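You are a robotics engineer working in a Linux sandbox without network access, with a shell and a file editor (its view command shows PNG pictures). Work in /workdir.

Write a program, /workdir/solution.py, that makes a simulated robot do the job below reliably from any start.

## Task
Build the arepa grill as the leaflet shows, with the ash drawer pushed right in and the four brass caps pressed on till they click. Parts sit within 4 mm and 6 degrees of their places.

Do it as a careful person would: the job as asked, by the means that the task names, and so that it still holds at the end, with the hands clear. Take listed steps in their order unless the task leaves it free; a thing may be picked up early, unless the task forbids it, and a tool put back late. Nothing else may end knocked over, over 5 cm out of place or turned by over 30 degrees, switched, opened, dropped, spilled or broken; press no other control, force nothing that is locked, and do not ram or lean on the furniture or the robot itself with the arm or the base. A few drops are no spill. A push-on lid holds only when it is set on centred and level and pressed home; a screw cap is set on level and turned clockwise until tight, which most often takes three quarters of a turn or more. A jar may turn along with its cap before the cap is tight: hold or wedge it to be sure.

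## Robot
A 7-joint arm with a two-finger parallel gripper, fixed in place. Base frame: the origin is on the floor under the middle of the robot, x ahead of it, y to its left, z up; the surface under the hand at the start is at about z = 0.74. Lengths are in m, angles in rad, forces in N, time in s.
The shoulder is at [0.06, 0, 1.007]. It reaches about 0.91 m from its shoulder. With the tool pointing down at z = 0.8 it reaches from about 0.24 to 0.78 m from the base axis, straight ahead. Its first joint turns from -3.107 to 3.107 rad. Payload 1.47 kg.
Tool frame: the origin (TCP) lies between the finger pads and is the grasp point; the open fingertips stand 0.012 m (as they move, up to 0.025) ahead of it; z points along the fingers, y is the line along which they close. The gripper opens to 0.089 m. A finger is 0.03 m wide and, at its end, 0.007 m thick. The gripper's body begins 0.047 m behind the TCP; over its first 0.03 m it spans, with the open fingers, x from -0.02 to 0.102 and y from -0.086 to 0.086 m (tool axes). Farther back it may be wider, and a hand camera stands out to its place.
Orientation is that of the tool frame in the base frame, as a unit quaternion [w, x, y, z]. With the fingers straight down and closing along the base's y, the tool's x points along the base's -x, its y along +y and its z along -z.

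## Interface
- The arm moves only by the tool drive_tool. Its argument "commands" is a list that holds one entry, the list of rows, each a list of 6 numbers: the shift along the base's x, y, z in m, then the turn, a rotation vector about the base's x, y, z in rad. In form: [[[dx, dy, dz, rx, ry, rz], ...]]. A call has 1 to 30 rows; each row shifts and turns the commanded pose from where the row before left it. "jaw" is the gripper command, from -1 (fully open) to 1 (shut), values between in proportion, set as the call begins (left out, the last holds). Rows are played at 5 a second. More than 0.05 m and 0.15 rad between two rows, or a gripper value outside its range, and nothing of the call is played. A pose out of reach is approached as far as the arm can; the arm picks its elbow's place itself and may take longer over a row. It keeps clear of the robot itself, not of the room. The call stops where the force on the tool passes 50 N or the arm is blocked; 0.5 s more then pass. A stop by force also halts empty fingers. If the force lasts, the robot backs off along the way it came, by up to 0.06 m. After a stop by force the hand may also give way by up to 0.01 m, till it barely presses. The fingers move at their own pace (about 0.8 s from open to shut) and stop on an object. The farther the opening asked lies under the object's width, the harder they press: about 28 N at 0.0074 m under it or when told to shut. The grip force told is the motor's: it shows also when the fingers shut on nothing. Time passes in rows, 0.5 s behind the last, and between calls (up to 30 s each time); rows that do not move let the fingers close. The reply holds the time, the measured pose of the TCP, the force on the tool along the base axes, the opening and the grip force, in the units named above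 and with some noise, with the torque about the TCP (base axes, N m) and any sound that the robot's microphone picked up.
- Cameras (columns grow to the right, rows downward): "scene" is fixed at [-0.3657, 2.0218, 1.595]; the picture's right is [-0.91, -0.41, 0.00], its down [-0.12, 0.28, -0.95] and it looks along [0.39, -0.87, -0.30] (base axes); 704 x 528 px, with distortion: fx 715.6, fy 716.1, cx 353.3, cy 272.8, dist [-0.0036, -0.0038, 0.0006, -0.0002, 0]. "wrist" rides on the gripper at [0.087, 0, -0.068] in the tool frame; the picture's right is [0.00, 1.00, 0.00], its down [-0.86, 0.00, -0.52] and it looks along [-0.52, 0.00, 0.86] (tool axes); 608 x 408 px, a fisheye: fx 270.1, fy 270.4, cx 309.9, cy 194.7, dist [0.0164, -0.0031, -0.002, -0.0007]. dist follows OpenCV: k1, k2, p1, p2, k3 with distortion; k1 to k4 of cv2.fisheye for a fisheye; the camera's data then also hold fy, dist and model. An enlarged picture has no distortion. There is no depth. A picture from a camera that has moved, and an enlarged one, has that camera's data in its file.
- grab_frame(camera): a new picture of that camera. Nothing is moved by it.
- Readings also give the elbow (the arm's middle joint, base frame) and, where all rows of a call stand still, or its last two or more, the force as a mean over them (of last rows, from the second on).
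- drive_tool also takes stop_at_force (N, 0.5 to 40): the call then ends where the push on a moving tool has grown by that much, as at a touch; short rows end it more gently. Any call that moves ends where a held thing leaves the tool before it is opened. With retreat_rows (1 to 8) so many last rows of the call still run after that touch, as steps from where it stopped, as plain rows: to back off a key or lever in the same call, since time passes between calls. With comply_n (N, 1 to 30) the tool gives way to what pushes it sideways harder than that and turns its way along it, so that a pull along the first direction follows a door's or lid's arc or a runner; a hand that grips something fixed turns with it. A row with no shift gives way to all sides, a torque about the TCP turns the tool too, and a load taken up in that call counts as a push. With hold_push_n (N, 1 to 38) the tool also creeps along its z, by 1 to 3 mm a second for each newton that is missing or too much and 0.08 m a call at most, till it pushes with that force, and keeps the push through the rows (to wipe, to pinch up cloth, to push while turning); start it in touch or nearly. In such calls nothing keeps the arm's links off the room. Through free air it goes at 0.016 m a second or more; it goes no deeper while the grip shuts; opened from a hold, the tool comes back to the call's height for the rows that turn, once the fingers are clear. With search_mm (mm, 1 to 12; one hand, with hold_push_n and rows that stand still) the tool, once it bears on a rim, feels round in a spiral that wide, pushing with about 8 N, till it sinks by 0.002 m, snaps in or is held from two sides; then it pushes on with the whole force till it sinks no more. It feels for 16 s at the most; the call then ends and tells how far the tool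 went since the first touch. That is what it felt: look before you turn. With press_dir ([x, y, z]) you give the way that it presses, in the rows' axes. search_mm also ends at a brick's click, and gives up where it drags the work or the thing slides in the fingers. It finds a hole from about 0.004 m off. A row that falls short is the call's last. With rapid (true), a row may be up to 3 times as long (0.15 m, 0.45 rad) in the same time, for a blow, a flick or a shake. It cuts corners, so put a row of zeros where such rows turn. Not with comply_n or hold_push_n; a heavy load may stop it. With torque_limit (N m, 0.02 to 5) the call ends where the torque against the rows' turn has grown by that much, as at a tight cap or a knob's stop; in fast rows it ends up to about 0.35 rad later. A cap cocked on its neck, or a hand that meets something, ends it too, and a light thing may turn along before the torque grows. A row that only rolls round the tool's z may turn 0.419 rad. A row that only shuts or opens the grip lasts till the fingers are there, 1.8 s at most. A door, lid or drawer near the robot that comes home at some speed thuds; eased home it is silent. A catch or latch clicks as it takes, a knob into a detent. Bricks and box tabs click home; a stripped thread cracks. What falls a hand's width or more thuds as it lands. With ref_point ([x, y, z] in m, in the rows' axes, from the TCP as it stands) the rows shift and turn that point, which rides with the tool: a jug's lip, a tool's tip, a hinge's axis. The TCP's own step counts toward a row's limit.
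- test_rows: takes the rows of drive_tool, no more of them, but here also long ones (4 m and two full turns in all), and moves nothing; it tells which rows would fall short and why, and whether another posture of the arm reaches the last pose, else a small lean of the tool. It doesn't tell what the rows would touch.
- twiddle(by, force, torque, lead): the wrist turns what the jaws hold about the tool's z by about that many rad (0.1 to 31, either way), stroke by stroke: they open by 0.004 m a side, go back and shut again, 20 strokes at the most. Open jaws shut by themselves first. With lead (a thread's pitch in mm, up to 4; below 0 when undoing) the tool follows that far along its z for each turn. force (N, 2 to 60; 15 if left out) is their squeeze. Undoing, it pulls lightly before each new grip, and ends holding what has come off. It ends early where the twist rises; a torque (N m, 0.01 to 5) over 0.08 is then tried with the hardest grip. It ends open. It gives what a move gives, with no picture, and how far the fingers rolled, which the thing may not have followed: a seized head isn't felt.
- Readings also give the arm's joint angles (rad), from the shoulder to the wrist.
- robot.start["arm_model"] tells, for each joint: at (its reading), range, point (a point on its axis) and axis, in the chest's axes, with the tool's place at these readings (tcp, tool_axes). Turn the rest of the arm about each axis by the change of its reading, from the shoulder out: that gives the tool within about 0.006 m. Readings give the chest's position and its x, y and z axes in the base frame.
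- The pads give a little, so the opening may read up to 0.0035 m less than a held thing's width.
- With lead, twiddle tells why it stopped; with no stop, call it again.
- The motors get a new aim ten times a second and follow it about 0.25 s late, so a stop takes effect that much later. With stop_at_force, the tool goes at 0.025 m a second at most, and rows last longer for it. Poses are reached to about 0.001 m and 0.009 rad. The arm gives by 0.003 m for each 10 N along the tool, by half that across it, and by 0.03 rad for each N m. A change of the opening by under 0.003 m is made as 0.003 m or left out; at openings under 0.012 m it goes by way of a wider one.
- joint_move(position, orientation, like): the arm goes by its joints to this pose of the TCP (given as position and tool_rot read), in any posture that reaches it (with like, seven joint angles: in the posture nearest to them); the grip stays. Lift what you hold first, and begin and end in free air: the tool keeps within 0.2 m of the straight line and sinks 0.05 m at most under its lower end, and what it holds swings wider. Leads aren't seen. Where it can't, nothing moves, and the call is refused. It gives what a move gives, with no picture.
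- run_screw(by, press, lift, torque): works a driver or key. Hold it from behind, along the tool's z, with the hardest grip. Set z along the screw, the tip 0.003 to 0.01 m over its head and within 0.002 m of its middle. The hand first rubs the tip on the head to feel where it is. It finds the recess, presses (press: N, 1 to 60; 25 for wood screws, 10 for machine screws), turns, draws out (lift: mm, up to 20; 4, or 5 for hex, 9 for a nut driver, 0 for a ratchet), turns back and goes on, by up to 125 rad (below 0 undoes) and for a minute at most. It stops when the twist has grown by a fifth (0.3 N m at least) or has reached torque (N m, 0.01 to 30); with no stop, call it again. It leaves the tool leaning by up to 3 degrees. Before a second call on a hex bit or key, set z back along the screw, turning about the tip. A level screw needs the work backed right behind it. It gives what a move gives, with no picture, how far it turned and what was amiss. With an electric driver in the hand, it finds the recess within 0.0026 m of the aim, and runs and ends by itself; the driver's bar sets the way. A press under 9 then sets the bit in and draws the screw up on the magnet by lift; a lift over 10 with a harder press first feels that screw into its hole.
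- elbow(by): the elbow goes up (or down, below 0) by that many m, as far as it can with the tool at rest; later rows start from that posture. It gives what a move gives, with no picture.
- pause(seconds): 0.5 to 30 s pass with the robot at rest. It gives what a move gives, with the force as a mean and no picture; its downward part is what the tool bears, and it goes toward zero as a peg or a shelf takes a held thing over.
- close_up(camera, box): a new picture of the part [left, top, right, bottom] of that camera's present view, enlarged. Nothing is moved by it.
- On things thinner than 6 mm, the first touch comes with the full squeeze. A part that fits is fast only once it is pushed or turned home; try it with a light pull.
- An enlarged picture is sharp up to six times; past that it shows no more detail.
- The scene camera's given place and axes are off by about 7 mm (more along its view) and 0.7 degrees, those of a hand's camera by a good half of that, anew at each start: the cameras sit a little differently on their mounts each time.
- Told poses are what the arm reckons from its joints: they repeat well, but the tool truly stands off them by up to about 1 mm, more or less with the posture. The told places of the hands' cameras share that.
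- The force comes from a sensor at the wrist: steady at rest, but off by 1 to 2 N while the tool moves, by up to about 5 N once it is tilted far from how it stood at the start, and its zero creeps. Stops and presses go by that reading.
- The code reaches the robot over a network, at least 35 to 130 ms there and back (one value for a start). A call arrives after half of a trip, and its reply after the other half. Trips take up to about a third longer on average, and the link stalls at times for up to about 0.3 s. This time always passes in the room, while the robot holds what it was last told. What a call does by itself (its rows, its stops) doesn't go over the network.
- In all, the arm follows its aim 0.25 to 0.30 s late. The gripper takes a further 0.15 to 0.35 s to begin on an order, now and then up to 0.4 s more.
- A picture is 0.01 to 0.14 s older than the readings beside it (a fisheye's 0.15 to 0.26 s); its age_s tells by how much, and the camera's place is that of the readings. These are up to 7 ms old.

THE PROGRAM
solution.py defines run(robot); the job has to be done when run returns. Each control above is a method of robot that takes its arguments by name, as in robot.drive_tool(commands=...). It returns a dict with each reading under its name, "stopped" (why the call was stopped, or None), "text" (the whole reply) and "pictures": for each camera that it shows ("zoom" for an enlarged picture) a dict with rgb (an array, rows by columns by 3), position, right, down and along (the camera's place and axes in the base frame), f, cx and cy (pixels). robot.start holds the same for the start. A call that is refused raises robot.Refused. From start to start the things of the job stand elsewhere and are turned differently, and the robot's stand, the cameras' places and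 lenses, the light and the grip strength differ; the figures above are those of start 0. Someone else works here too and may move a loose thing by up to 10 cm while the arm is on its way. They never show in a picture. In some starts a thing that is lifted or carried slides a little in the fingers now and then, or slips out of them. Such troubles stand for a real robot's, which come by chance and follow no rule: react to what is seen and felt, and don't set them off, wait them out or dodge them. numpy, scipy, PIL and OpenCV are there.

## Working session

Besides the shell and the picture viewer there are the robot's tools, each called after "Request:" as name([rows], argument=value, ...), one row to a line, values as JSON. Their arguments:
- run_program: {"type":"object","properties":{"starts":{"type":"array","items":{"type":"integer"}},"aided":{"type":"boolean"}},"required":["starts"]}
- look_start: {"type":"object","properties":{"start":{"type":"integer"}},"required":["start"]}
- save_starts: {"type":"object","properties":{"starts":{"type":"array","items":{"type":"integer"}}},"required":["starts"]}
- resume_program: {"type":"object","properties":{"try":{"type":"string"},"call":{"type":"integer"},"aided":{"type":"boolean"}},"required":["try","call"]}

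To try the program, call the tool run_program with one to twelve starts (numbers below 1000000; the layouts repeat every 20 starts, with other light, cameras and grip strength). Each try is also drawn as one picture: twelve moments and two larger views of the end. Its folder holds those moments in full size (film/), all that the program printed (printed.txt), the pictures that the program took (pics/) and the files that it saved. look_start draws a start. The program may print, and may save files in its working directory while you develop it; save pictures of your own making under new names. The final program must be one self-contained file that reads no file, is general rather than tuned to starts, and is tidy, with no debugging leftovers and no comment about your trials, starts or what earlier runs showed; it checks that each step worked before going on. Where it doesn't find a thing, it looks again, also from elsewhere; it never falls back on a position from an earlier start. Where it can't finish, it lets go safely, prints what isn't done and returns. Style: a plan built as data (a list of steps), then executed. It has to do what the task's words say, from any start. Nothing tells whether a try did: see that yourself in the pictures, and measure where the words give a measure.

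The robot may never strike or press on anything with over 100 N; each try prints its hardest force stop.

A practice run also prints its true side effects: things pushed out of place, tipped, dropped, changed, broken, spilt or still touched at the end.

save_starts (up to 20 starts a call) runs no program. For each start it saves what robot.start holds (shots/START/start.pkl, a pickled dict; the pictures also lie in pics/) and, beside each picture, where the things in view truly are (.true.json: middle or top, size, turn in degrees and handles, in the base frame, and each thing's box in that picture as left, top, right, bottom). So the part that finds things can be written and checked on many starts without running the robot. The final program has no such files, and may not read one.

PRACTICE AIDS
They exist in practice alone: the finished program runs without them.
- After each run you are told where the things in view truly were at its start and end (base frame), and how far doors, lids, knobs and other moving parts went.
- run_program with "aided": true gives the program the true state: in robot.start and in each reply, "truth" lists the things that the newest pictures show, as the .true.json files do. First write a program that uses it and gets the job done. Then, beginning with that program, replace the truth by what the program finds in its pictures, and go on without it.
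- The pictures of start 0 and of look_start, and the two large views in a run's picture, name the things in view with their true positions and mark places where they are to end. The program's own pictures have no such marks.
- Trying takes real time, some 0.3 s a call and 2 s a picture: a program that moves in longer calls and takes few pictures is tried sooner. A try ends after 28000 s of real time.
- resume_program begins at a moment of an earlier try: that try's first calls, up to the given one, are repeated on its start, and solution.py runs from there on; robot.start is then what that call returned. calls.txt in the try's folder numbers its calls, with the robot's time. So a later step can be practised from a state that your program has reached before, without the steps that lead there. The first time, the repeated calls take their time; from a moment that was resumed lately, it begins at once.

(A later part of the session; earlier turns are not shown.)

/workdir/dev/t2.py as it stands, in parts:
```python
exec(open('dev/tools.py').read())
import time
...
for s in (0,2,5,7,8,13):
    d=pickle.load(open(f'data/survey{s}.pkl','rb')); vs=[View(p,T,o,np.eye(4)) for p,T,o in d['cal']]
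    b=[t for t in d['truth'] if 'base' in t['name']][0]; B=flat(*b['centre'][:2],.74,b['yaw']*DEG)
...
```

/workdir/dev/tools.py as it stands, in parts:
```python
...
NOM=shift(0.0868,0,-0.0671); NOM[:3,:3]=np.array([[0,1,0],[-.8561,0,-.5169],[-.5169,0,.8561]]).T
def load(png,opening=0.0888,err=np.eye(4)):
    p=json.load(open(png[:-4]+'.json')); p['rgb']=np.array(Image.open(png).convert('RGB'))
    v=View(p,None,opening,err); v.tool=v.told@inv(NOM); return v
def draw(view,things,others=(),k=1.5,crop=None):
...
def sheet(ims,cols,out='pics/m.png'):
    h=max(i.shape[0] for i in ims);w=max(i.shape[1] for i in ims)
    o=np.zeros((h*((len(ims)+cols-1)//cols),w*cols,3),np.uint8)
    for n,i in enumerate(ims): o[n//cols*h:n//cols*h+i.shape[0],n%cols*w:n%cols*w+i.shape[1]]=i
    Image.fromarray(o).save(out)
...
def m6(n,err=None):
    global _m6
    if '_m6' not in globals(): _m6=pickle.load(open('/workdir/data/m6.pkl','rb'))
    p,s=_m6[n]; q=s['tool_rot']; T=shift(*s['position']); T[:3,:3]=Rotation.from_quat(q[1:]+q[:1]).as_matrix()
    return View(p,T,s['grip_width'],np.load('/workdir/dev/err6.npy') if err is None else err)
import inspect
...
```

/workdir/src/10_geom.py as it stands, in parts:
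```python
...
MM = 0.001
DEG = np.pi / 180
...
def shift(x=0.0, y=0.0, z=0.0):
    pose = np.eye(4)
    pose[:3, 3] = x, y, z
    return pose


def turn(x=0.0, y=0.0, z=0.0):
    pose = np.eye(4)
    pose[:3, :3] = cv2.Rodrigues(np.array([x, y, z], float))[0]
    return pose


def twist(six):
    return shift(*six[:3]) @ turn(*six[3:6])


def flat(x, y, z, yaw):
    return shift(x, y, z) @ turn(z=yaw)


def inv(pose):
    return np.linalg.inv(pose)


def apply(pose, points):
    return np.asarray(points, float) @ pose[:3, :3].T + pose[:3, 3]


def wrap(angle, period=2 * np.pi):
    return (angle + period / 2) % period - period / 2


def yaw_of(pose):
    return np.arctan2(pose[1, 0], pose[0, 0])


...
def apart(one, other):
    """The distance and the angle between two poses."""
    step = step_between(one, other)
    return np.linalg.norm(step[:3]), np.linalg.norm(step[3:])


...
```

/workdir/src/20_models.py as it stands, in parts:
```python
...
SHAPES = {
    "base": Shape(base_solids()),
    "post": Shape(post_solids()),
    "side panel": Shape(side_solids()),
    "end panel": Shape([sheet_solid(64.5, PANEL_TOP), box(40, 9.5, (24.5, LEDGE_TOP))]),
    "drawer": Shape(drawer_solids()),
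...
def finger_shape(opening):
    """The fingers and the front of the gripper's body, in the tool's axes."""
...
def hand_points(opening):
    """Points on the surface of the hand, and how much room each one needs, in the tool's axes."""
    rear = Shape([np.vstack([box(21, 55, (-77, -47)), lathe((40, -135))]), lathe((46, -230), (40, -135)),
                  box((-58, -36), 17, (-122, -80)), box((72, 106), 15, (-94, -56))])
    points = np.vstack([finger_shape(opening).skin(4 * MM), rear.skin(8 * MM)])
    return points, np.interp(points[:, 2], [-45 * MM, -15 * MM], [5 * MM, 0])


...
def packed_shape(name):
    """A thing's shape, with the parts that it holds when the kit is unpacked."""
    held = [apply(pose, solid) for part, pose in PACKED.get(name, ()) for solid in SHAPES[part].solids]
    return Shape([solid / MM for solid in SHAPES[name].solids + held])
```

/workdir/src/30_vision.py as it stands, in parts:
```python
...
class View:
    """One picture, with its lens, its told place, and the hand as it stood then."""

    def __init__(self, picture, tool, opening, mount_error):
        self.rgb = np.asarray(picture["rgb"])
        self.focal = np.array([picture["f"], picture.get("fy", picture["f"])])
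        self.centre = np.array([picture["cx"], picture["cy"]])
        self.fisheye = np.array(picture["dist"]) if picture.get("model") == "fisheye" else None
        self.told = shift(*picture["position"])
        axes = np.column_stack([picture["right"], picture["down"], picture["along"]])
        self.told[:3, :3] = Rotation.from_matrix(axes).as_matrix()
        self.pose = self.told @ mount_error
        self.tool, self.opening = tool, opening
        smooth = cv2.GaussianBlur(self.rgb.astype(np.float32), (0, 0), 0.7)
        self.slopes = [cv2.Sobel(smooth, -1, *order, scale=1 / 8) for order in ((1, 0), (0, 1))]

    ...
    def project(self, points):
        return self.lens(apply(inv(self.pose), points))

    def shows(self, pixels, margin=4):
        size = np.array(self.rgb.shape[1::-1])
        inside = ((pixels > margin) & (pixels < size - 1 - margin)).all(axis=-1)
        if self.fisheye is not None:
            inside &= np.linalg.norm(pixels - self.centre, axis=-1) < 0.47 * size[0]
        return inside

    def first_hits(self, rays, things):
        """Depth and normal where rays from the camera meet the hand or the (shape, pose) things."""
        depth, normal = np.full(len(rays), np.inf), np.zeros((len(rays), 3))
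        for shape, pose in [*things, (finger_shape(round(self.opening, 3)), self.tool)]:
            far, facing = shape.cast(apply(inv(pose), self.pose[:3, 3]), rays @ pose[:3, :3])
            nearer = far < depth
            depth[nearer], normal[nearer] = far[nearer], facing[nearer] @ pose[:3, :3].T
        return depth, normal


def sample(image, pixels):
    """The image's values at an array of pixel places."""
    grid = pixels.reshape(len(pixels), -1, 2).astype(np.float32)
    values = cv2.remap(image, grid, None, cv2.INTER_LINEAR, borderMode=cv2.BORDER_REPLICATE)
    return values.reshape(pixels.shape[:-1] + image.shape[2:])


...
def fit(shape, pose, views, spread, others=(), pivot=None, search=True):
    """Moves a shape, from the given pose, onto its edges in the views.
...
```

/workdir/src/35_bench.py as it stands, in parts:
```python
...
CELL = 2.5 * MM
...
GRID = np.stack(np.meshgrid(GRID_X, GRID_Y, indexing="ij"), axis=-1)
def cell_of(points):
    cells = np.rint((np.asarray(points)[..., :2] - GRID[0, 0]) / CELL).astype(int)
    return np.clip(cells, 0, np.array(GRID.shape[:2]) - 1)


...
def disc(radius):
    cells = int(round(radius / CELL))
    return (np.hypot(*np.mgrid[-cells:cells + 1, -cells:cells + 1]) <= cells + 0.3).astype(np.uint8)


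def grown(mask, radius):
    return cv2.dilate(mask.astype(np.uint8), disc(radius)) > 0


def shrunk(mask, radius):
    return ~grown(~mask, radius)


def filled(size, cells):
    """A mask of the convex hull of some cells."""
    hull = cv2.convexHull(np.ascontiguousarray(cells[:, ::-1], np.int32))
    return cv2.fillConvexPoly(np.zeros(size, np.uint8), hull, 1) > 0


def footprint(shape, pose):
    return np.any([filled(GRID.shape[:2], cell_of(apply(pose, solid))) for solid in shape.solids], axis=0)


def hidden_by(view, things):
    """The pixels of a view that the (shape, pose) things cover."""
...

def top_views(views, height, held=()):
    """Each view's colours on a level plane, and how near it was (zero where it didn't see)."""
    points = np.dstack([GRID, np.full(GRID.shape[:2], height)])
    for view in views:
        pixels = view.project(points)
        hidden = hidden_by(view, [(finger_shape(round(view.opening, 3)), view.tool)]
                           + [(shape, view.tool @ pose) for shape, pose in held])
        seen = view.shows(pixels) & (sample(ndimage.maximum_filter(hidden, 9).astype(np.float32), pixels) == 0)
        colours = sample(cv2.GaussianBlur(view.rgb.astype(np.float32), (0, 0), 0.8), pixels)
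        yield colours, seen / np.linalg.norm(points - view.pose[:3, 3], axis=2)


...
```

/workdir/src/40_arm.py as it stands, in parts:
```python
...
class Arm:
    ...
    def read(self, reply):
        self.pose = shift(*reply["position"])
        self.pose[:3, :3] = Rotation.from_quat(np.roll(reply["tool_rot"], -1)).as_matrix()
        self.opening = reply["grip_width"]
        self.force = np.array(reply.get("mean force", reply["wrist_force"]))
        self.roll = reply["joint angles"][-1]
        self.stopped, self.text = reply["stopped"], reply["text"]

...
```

View /workdir/pics/m.png

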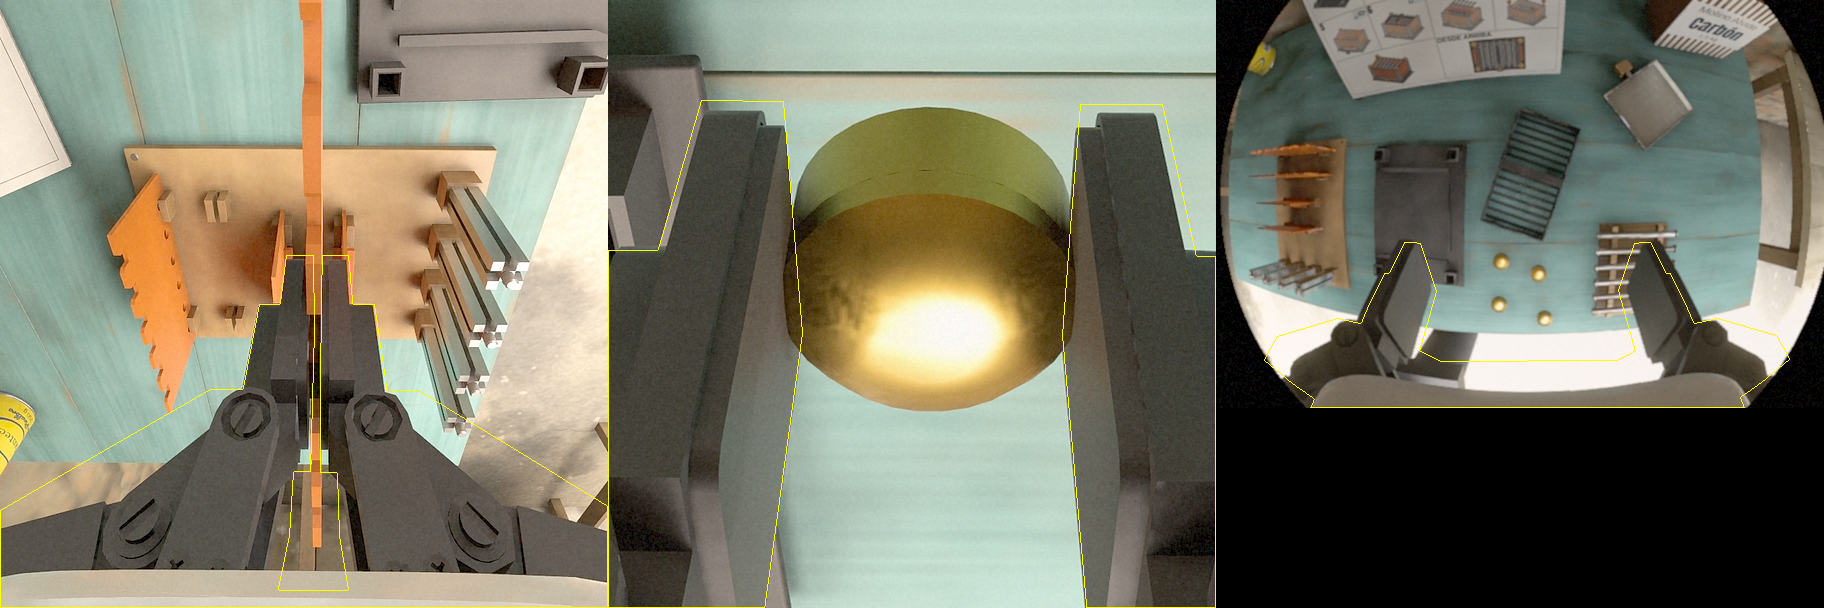

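View /workdir/pics/m2.png

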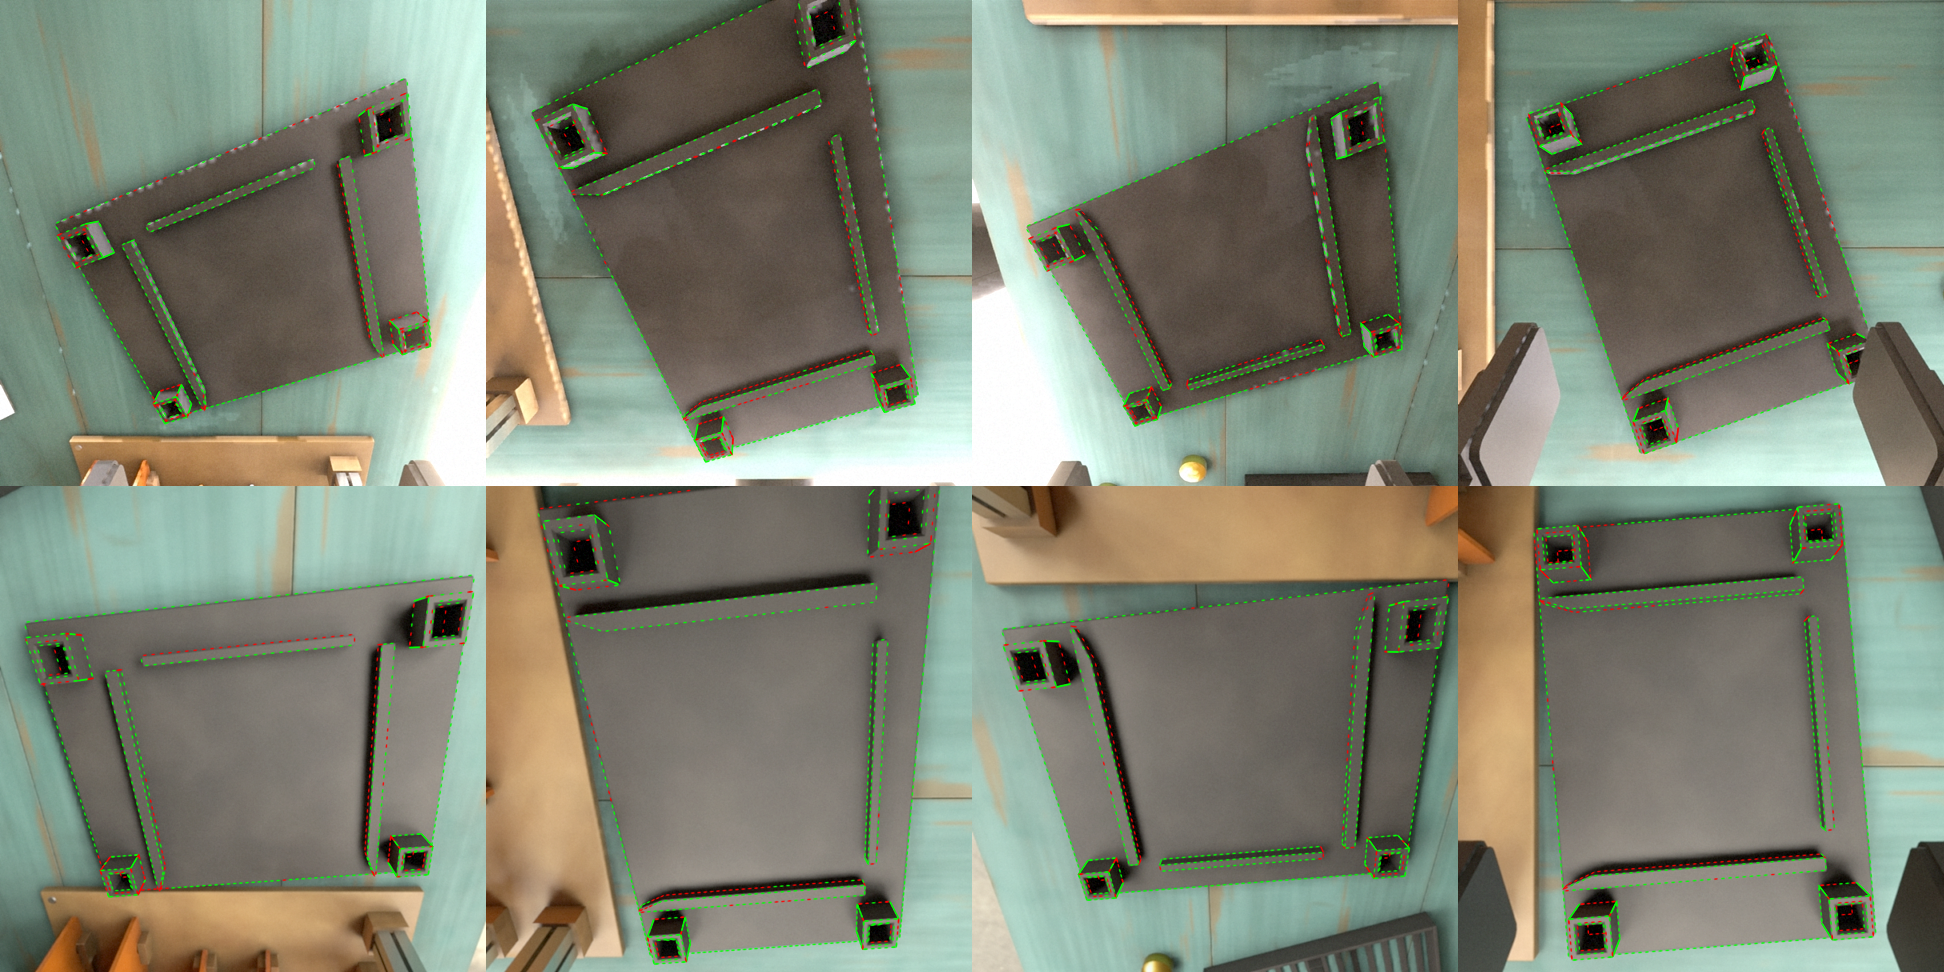

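```bash
cd /workdir
python - <<'E'
s=open('src/35_bench.py').read()
a=s.index('def top_views'); 
s=s[:a]+'''def distance_from(mask):
    """How far each cell lies from the mask; below zero within it."""
    return CELL * (ndimage.distance_transform_edt(~mask) - ndimage.distance_transform_edt(mask))


def tint(colours, one, other):
    return np.log((colours[..., one] + 6) / (colours[..., other] + 6))


def top_view(view, height, hiders=()):
    """A view's colours on a level plane, and how near it was to each cell (zero where it didn't see)."""
    points = np.dstack([GRID, np.full(GRID.shape[:2], height)])
    pixels = view.project(points)
    hidden = ndimage.maximum_filter(hidden_by(view, [*view.hand, *hiders]), 9)
    seen = view.shows(pixels) & (sample(hidden.astype(np.float32), pixels) == 0)
    colours = sample(cv2.GaussianBlur(view.rgb.astype(np.float32), (0, 0), 0.8), pixels)
    return colours, seen / np.linalg.norm(points - view.pose[:3, 3], axis=2)


def darkened(colours, painted):
    """Where it is much darker than the paint round about."""
    light, weight = np.log(colours[..., 1] + 6), painted
    for _ in range(3):
        total, count = (cv2.GaussianBlur(part.astype(np.float32), (0, 0), 24) for part in (light * weight, weight))
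        usual = total / (count + 1e-6)
        weight = painted & (light > usual - 0.15)
    return cv2.GaussianBlur(light - usual, (0, 0), 1.5) < -0.33


class Bench:
    """What some views show of the bench: its painted top, and the things that lie on it."""

    PLANE = 12 * MM

    def __init__(self, views, height):
        self.views, self.height = views, height
        colours, nearness = map(np.array, zip(*(top_view(view, height + self.PLANE) for view in views)))
        nearest = nearness.argmax(axis=0)[None]
        self.colours = np.take_along_axis(colours, nearest[..., None], axis=0)[0]
        self.seen = nearness.max(axis=0) > 0
        near = nearness.max(axis=0) > np.percentile(nearness.max(axis=0)[self.seen], 50)
        self.paint = np.percentile(tint(self.colours, 0, 1)[near], 20)
        painted = (nearness > 0) & (tint(colours, 0, 1) < 0.42 * self.paint)
        bare = np.array([mask & ~darkened(image, mask) for image, mask in zip(colours, painted)])
        self.covered = self.seen & ~np.take_along_axis(bare, nearest, axis=0)[0]

    def top_and_clutter(self, things):
        """The cells of the bench's top, and those where something other than the given things stands."""
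        seen = bare = np.zeros_like(self.seen)
        for view in self.views:
            colours, nearness = top_view(view, self.height, things)
            seen, bare = seen | (nearness > 0), bare | (nearness > 0) & (tint(colours, 0, 1) < 0.4 * self.paint)
        patches, count = ndimage.label(shrunk(grown(bare, 5 * MM), 20 * MM))
        sizes = np.bincount(patches.ravel())
        top = grown(filled(bare.shape, np.argwhere((patches > 0) & (sizes[patches] > 0.05 * sizes[1:].max()))), 15 * MM)
        return top, grown(shrunk(seen & ~bare & shrunk(top, 10 * MM), 12 * MM), 12 * MM)

    def candidates(self, name, taken, count):
        """The likeliest poses of a large part that lies flat, going by its outline alone."""
        covered = (self.covered & ~taken).astype(np.float32)[::2, ::2]
        bare = (self.seen & ~self.covered).astype(np.float32)[::2, ::2]
        yaws, scores = np.arange(0, 360 if name == "drawer" else 180, 5) * DEG, []
        for yaw in yaws:
            inside = np.any([filled((91, 91), np.rint(apply(turn(z=yaw), solid)[:, :2] / (2 * CELL)) + 45)
                             for solid in SHAPES[name].solids], axis=0)
            whole = ndimage.binary_closing(inside, iterations=2)
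            rim = ndimage.binary_dilation(whole, iterations=4) & ~ndimage.binary_dilation(whole)
            border = whole & ~ndimage.binary_erosion(whole, iterations=4)
            inner = inside / inside.sum() + border / border.sum()
            scores.append(cv2.filter2D(covered, -1, inner / 2) + cv2.filter2D(bare, -1, rim / rim.sum()))
        scores = np.array(scores)
        peaks = np.argwhere((scores == ndimage.maximum_filter(scores, (7, 9, 9), mode="wrap")) & (scores > 1.15))
        peaks = peaks[np.argsort(-scores[tuple(peaks.T)])[:count]]
        return [(flat(*GRID[2 * i, 2 * j], self.height, yaws[k]), scores[k, i, j] / 2) for k, i, j in peaks]

    def find(self, name, shape, others=()):
        """The pose of a large part, or None; the others are (shape, pose) pairs known already."""
        taken = np.any([np.zeros_like(self.seen)] + [footprint(*other) for other in others], axis=0)
        best, best_merit = None, 0.3
        for start, outline in self.candidates(name, taken, 4):
            views = sorted(self.views, key=lambda view: apart(view.pose, start)[0])[:2]
            for half_turn in (0, np.pi) if name in ("base", "rack") else (0,):
                found = fit(shape, start @ turn(z=half_turn), views, [7 * MM, 7 * MM, 0, 0, 0, 3 * DEG])
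                if found.support * outline > best_merit:
                    best, best_merit = found.pose, found.support * outline
        return best

    def caps(self, others):
        """The poses of the brass caps that lie about clear of the other things, the surest first."""
        taken = grown(np.any([footprint(*other) for other in others], axis=0), 5 * MM)
        brass = (tint(self.colours, 1, 2) > 0.45) & (np.abs(tint(self.colours, 0, 1) - 0.1) < 0.4)
        inside = disc(12 * MM)
        ring = disc(27 * MM) - np.pad(disc(20 * MM), 3)
        score = (cv2.filter2D((brass & self.seen & ~taken).astype(np.float32), -1, inside / inside.sum())
                 - cv2.filter2D((self.covered & ~taken).astype(np.float32), -1, ring / ring.sum()))
        score = ndimage.gaussian_filter(score, 1)
        peaks = np.argwhere((score == ndimage.maximum_filter(score, 11)) & (score > 0.25))
        return [shift(*GRID[i, j], self.height) for i, j in peaks[np.argsort(-score[tuple(peaks.T)])]]
'''
open('src/35_bench.py','w').write(s)
s=open('src/30_vision.py').read()
s=s.replace('''    def __init__(self, picture, tool, opening, mount_error):''','''    def __init__(self, picture, hand_shapes, mount_error):''')
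s=s.replace('''        self.tool, self.opening = tool, opening\n''','''        self.hand = hand_shapes\n''')
s=s.replace('''[*things, (finger_shape(round(self.opening, 3)), self.tool)]''','''[*things, *self.hand]''')
s=s.replace('''    """One picture, with its lens, its told place, and the hand as it stood then."""''','''    """One picture, with its lens, its told place, and the (shape, pose) pairs of the hand in it."""''')
open('src/30_vision.py','w').write(s)
s=open('dev/tools.py').read()
s=s.replace("v=View(p,None,opening,err); v.tool=v.told@inv(NOM); return v","v=View(p,[],err); v.tool=v.told@inv(NOM); v.hand=[(finger_shape(round(opening,3)),v.tool)]; return v\ndef V(p,T,o,err=np.eye(4)):\n    v=View(p,[(finger_shape(round(o,3)),T)],err); v.tool=T; return v")
s=s.replace("return View(p,T,s['grip_width'],","return V(p,T,s['grip_width'],")
open('dev/tools.py','w').write(s)
E
cat > dev/t1.py <<'E'
exec(open('dev/tools.py').read())
import time
ims=[]
ERR={0:[-1.58,2.43,-6.84,0.31,0.14,-0.02],2:[2.21,-2.41,-10.31,0,-0.38,-0.07],5:[-2.58,2.89,4.61,-0.08,0.24,-0.37],7:[-1.06,0.2,-6.28,-0.06,0.03,-0.52],8:[-0.18,-2.36,4.26,-0.04,-0.24,-0.18],13:[2.69,-0.77,-1.08,0.06,0.18,-0.11]}
out={}
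for s in ERR:
    e=twist(np.array(ERR[s])*[MM,MM,MM,DEG,DEG,DEG])
    d=pickle.load(open(f'data/survey{s}.pkl','rb')); vs=[V(p,T,o,e) for p,T,o in d['survey']]
    t=time.time(); b=Bench(vs,.74); t1=time.time()-t
    im=(255*(b.colours/255)**.7).astype(np.uint8).copy(); known=[]; line=''; things=[]
    for n in ('rack','base','holder','grate','drawer'):
        P=b.find(n,packed_shape(n),known)
        if P is None: line+=f' {n} NONE'; continue
        known.append((packed_shape(n),P)); things.append((n,P))
        cs,_=cv2.findContours(footprint(SHAPES[n],P).astype(np.uint8),cv2.RETR_EXTERNAL,cv2.CHAIN_APPROX_NONE); cv2.drawContours(im,cs,-1,(255,0,255),1)
        tr=[x for x in d['truth'] if n in x['name']]
        line+=f" {n} "+(f"{(P[:2,3]-tr[0]['centre'][:2])*1000//1} {wrap(yaw_of(P)-tr[0]['yaw']*DEG)/DEG:.0f}" if tr else f'{P[:2,3].round(3)} {yaw_of(P)/DEG:.0f}')
    caps=b.caps(known)
    for c in caps: cv2.circle(im,tuple(cell_of(c[:3,3])[::-1].tolist()),9,(255,0,0),1)
    top,cl=b.top_and_clutter(known+[(SHAPES['cap'],c) for c in caps[:4]])
    for m,c in ((top,(0,255,255)),(cl,(255,255,0))):
        cs,_=cv2.findContours(m.astype(np.uint8),cv2.RETR_LIST,cv2.CHAIN_APPROX_NONE); cv2.drawContours(im,cs,-1,c,1)
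    out[s]=(things+[('cap',c) for c in caps[:4]],top,cl)
    print(s,line,len(caps),'%.1f %.1f'%(t1,time.time()-t)); ims.append(im[20:340,30:650][::-1,::-1])
sheet(ims,3); pickle.dump(out,open('data/maps.pkl','wb'))
E
python dev/t1.py
```

```text
0  rack [0.559 0.309] 0 base [ 0. -1.] -0 holder [ 0.468 -0.368] 0 grate [0. 0.] 0 drawer [ 1. -1.] 0 7 0.9 8.2
2  rack [0.51  0.212] 0 base [0. 1.] 0 holder [ 0.419 -0.467] 0 grate [8. 1.] -0 drawer [1. 0.] -1 7 0.8 8.1
5  rack [0.51 0.21] 0 base [0. 1.] -0 holder [ 0.42  -0.468] 175 grate [0. 1.] 180 drawer [2. 0.] -0 8 0.9 9.0
7  rack [0.56  0.159] 0 base [-1. -1.] 0 holder [ 0.469 -0.52 ] 176 grate [-8.  0.] 0 drawer [0. 0.] 0 9 0.8 8.1
8  rack [0.511 0.158] 0 base [ 1. -2.] 0 holder [ 0.424 -0.52 ] -0 grate [ 1. -3.] 1 drawer [ 3. -2.] -1 7 0.9 8.9
13  rack [0.659 0.26 ] 1 base [0. 0.] 0 holder [ 0.567 -0.418] 1 grate [0. 0.] 0 drawer [3. 0.] 0 7 0.9 9.3
```

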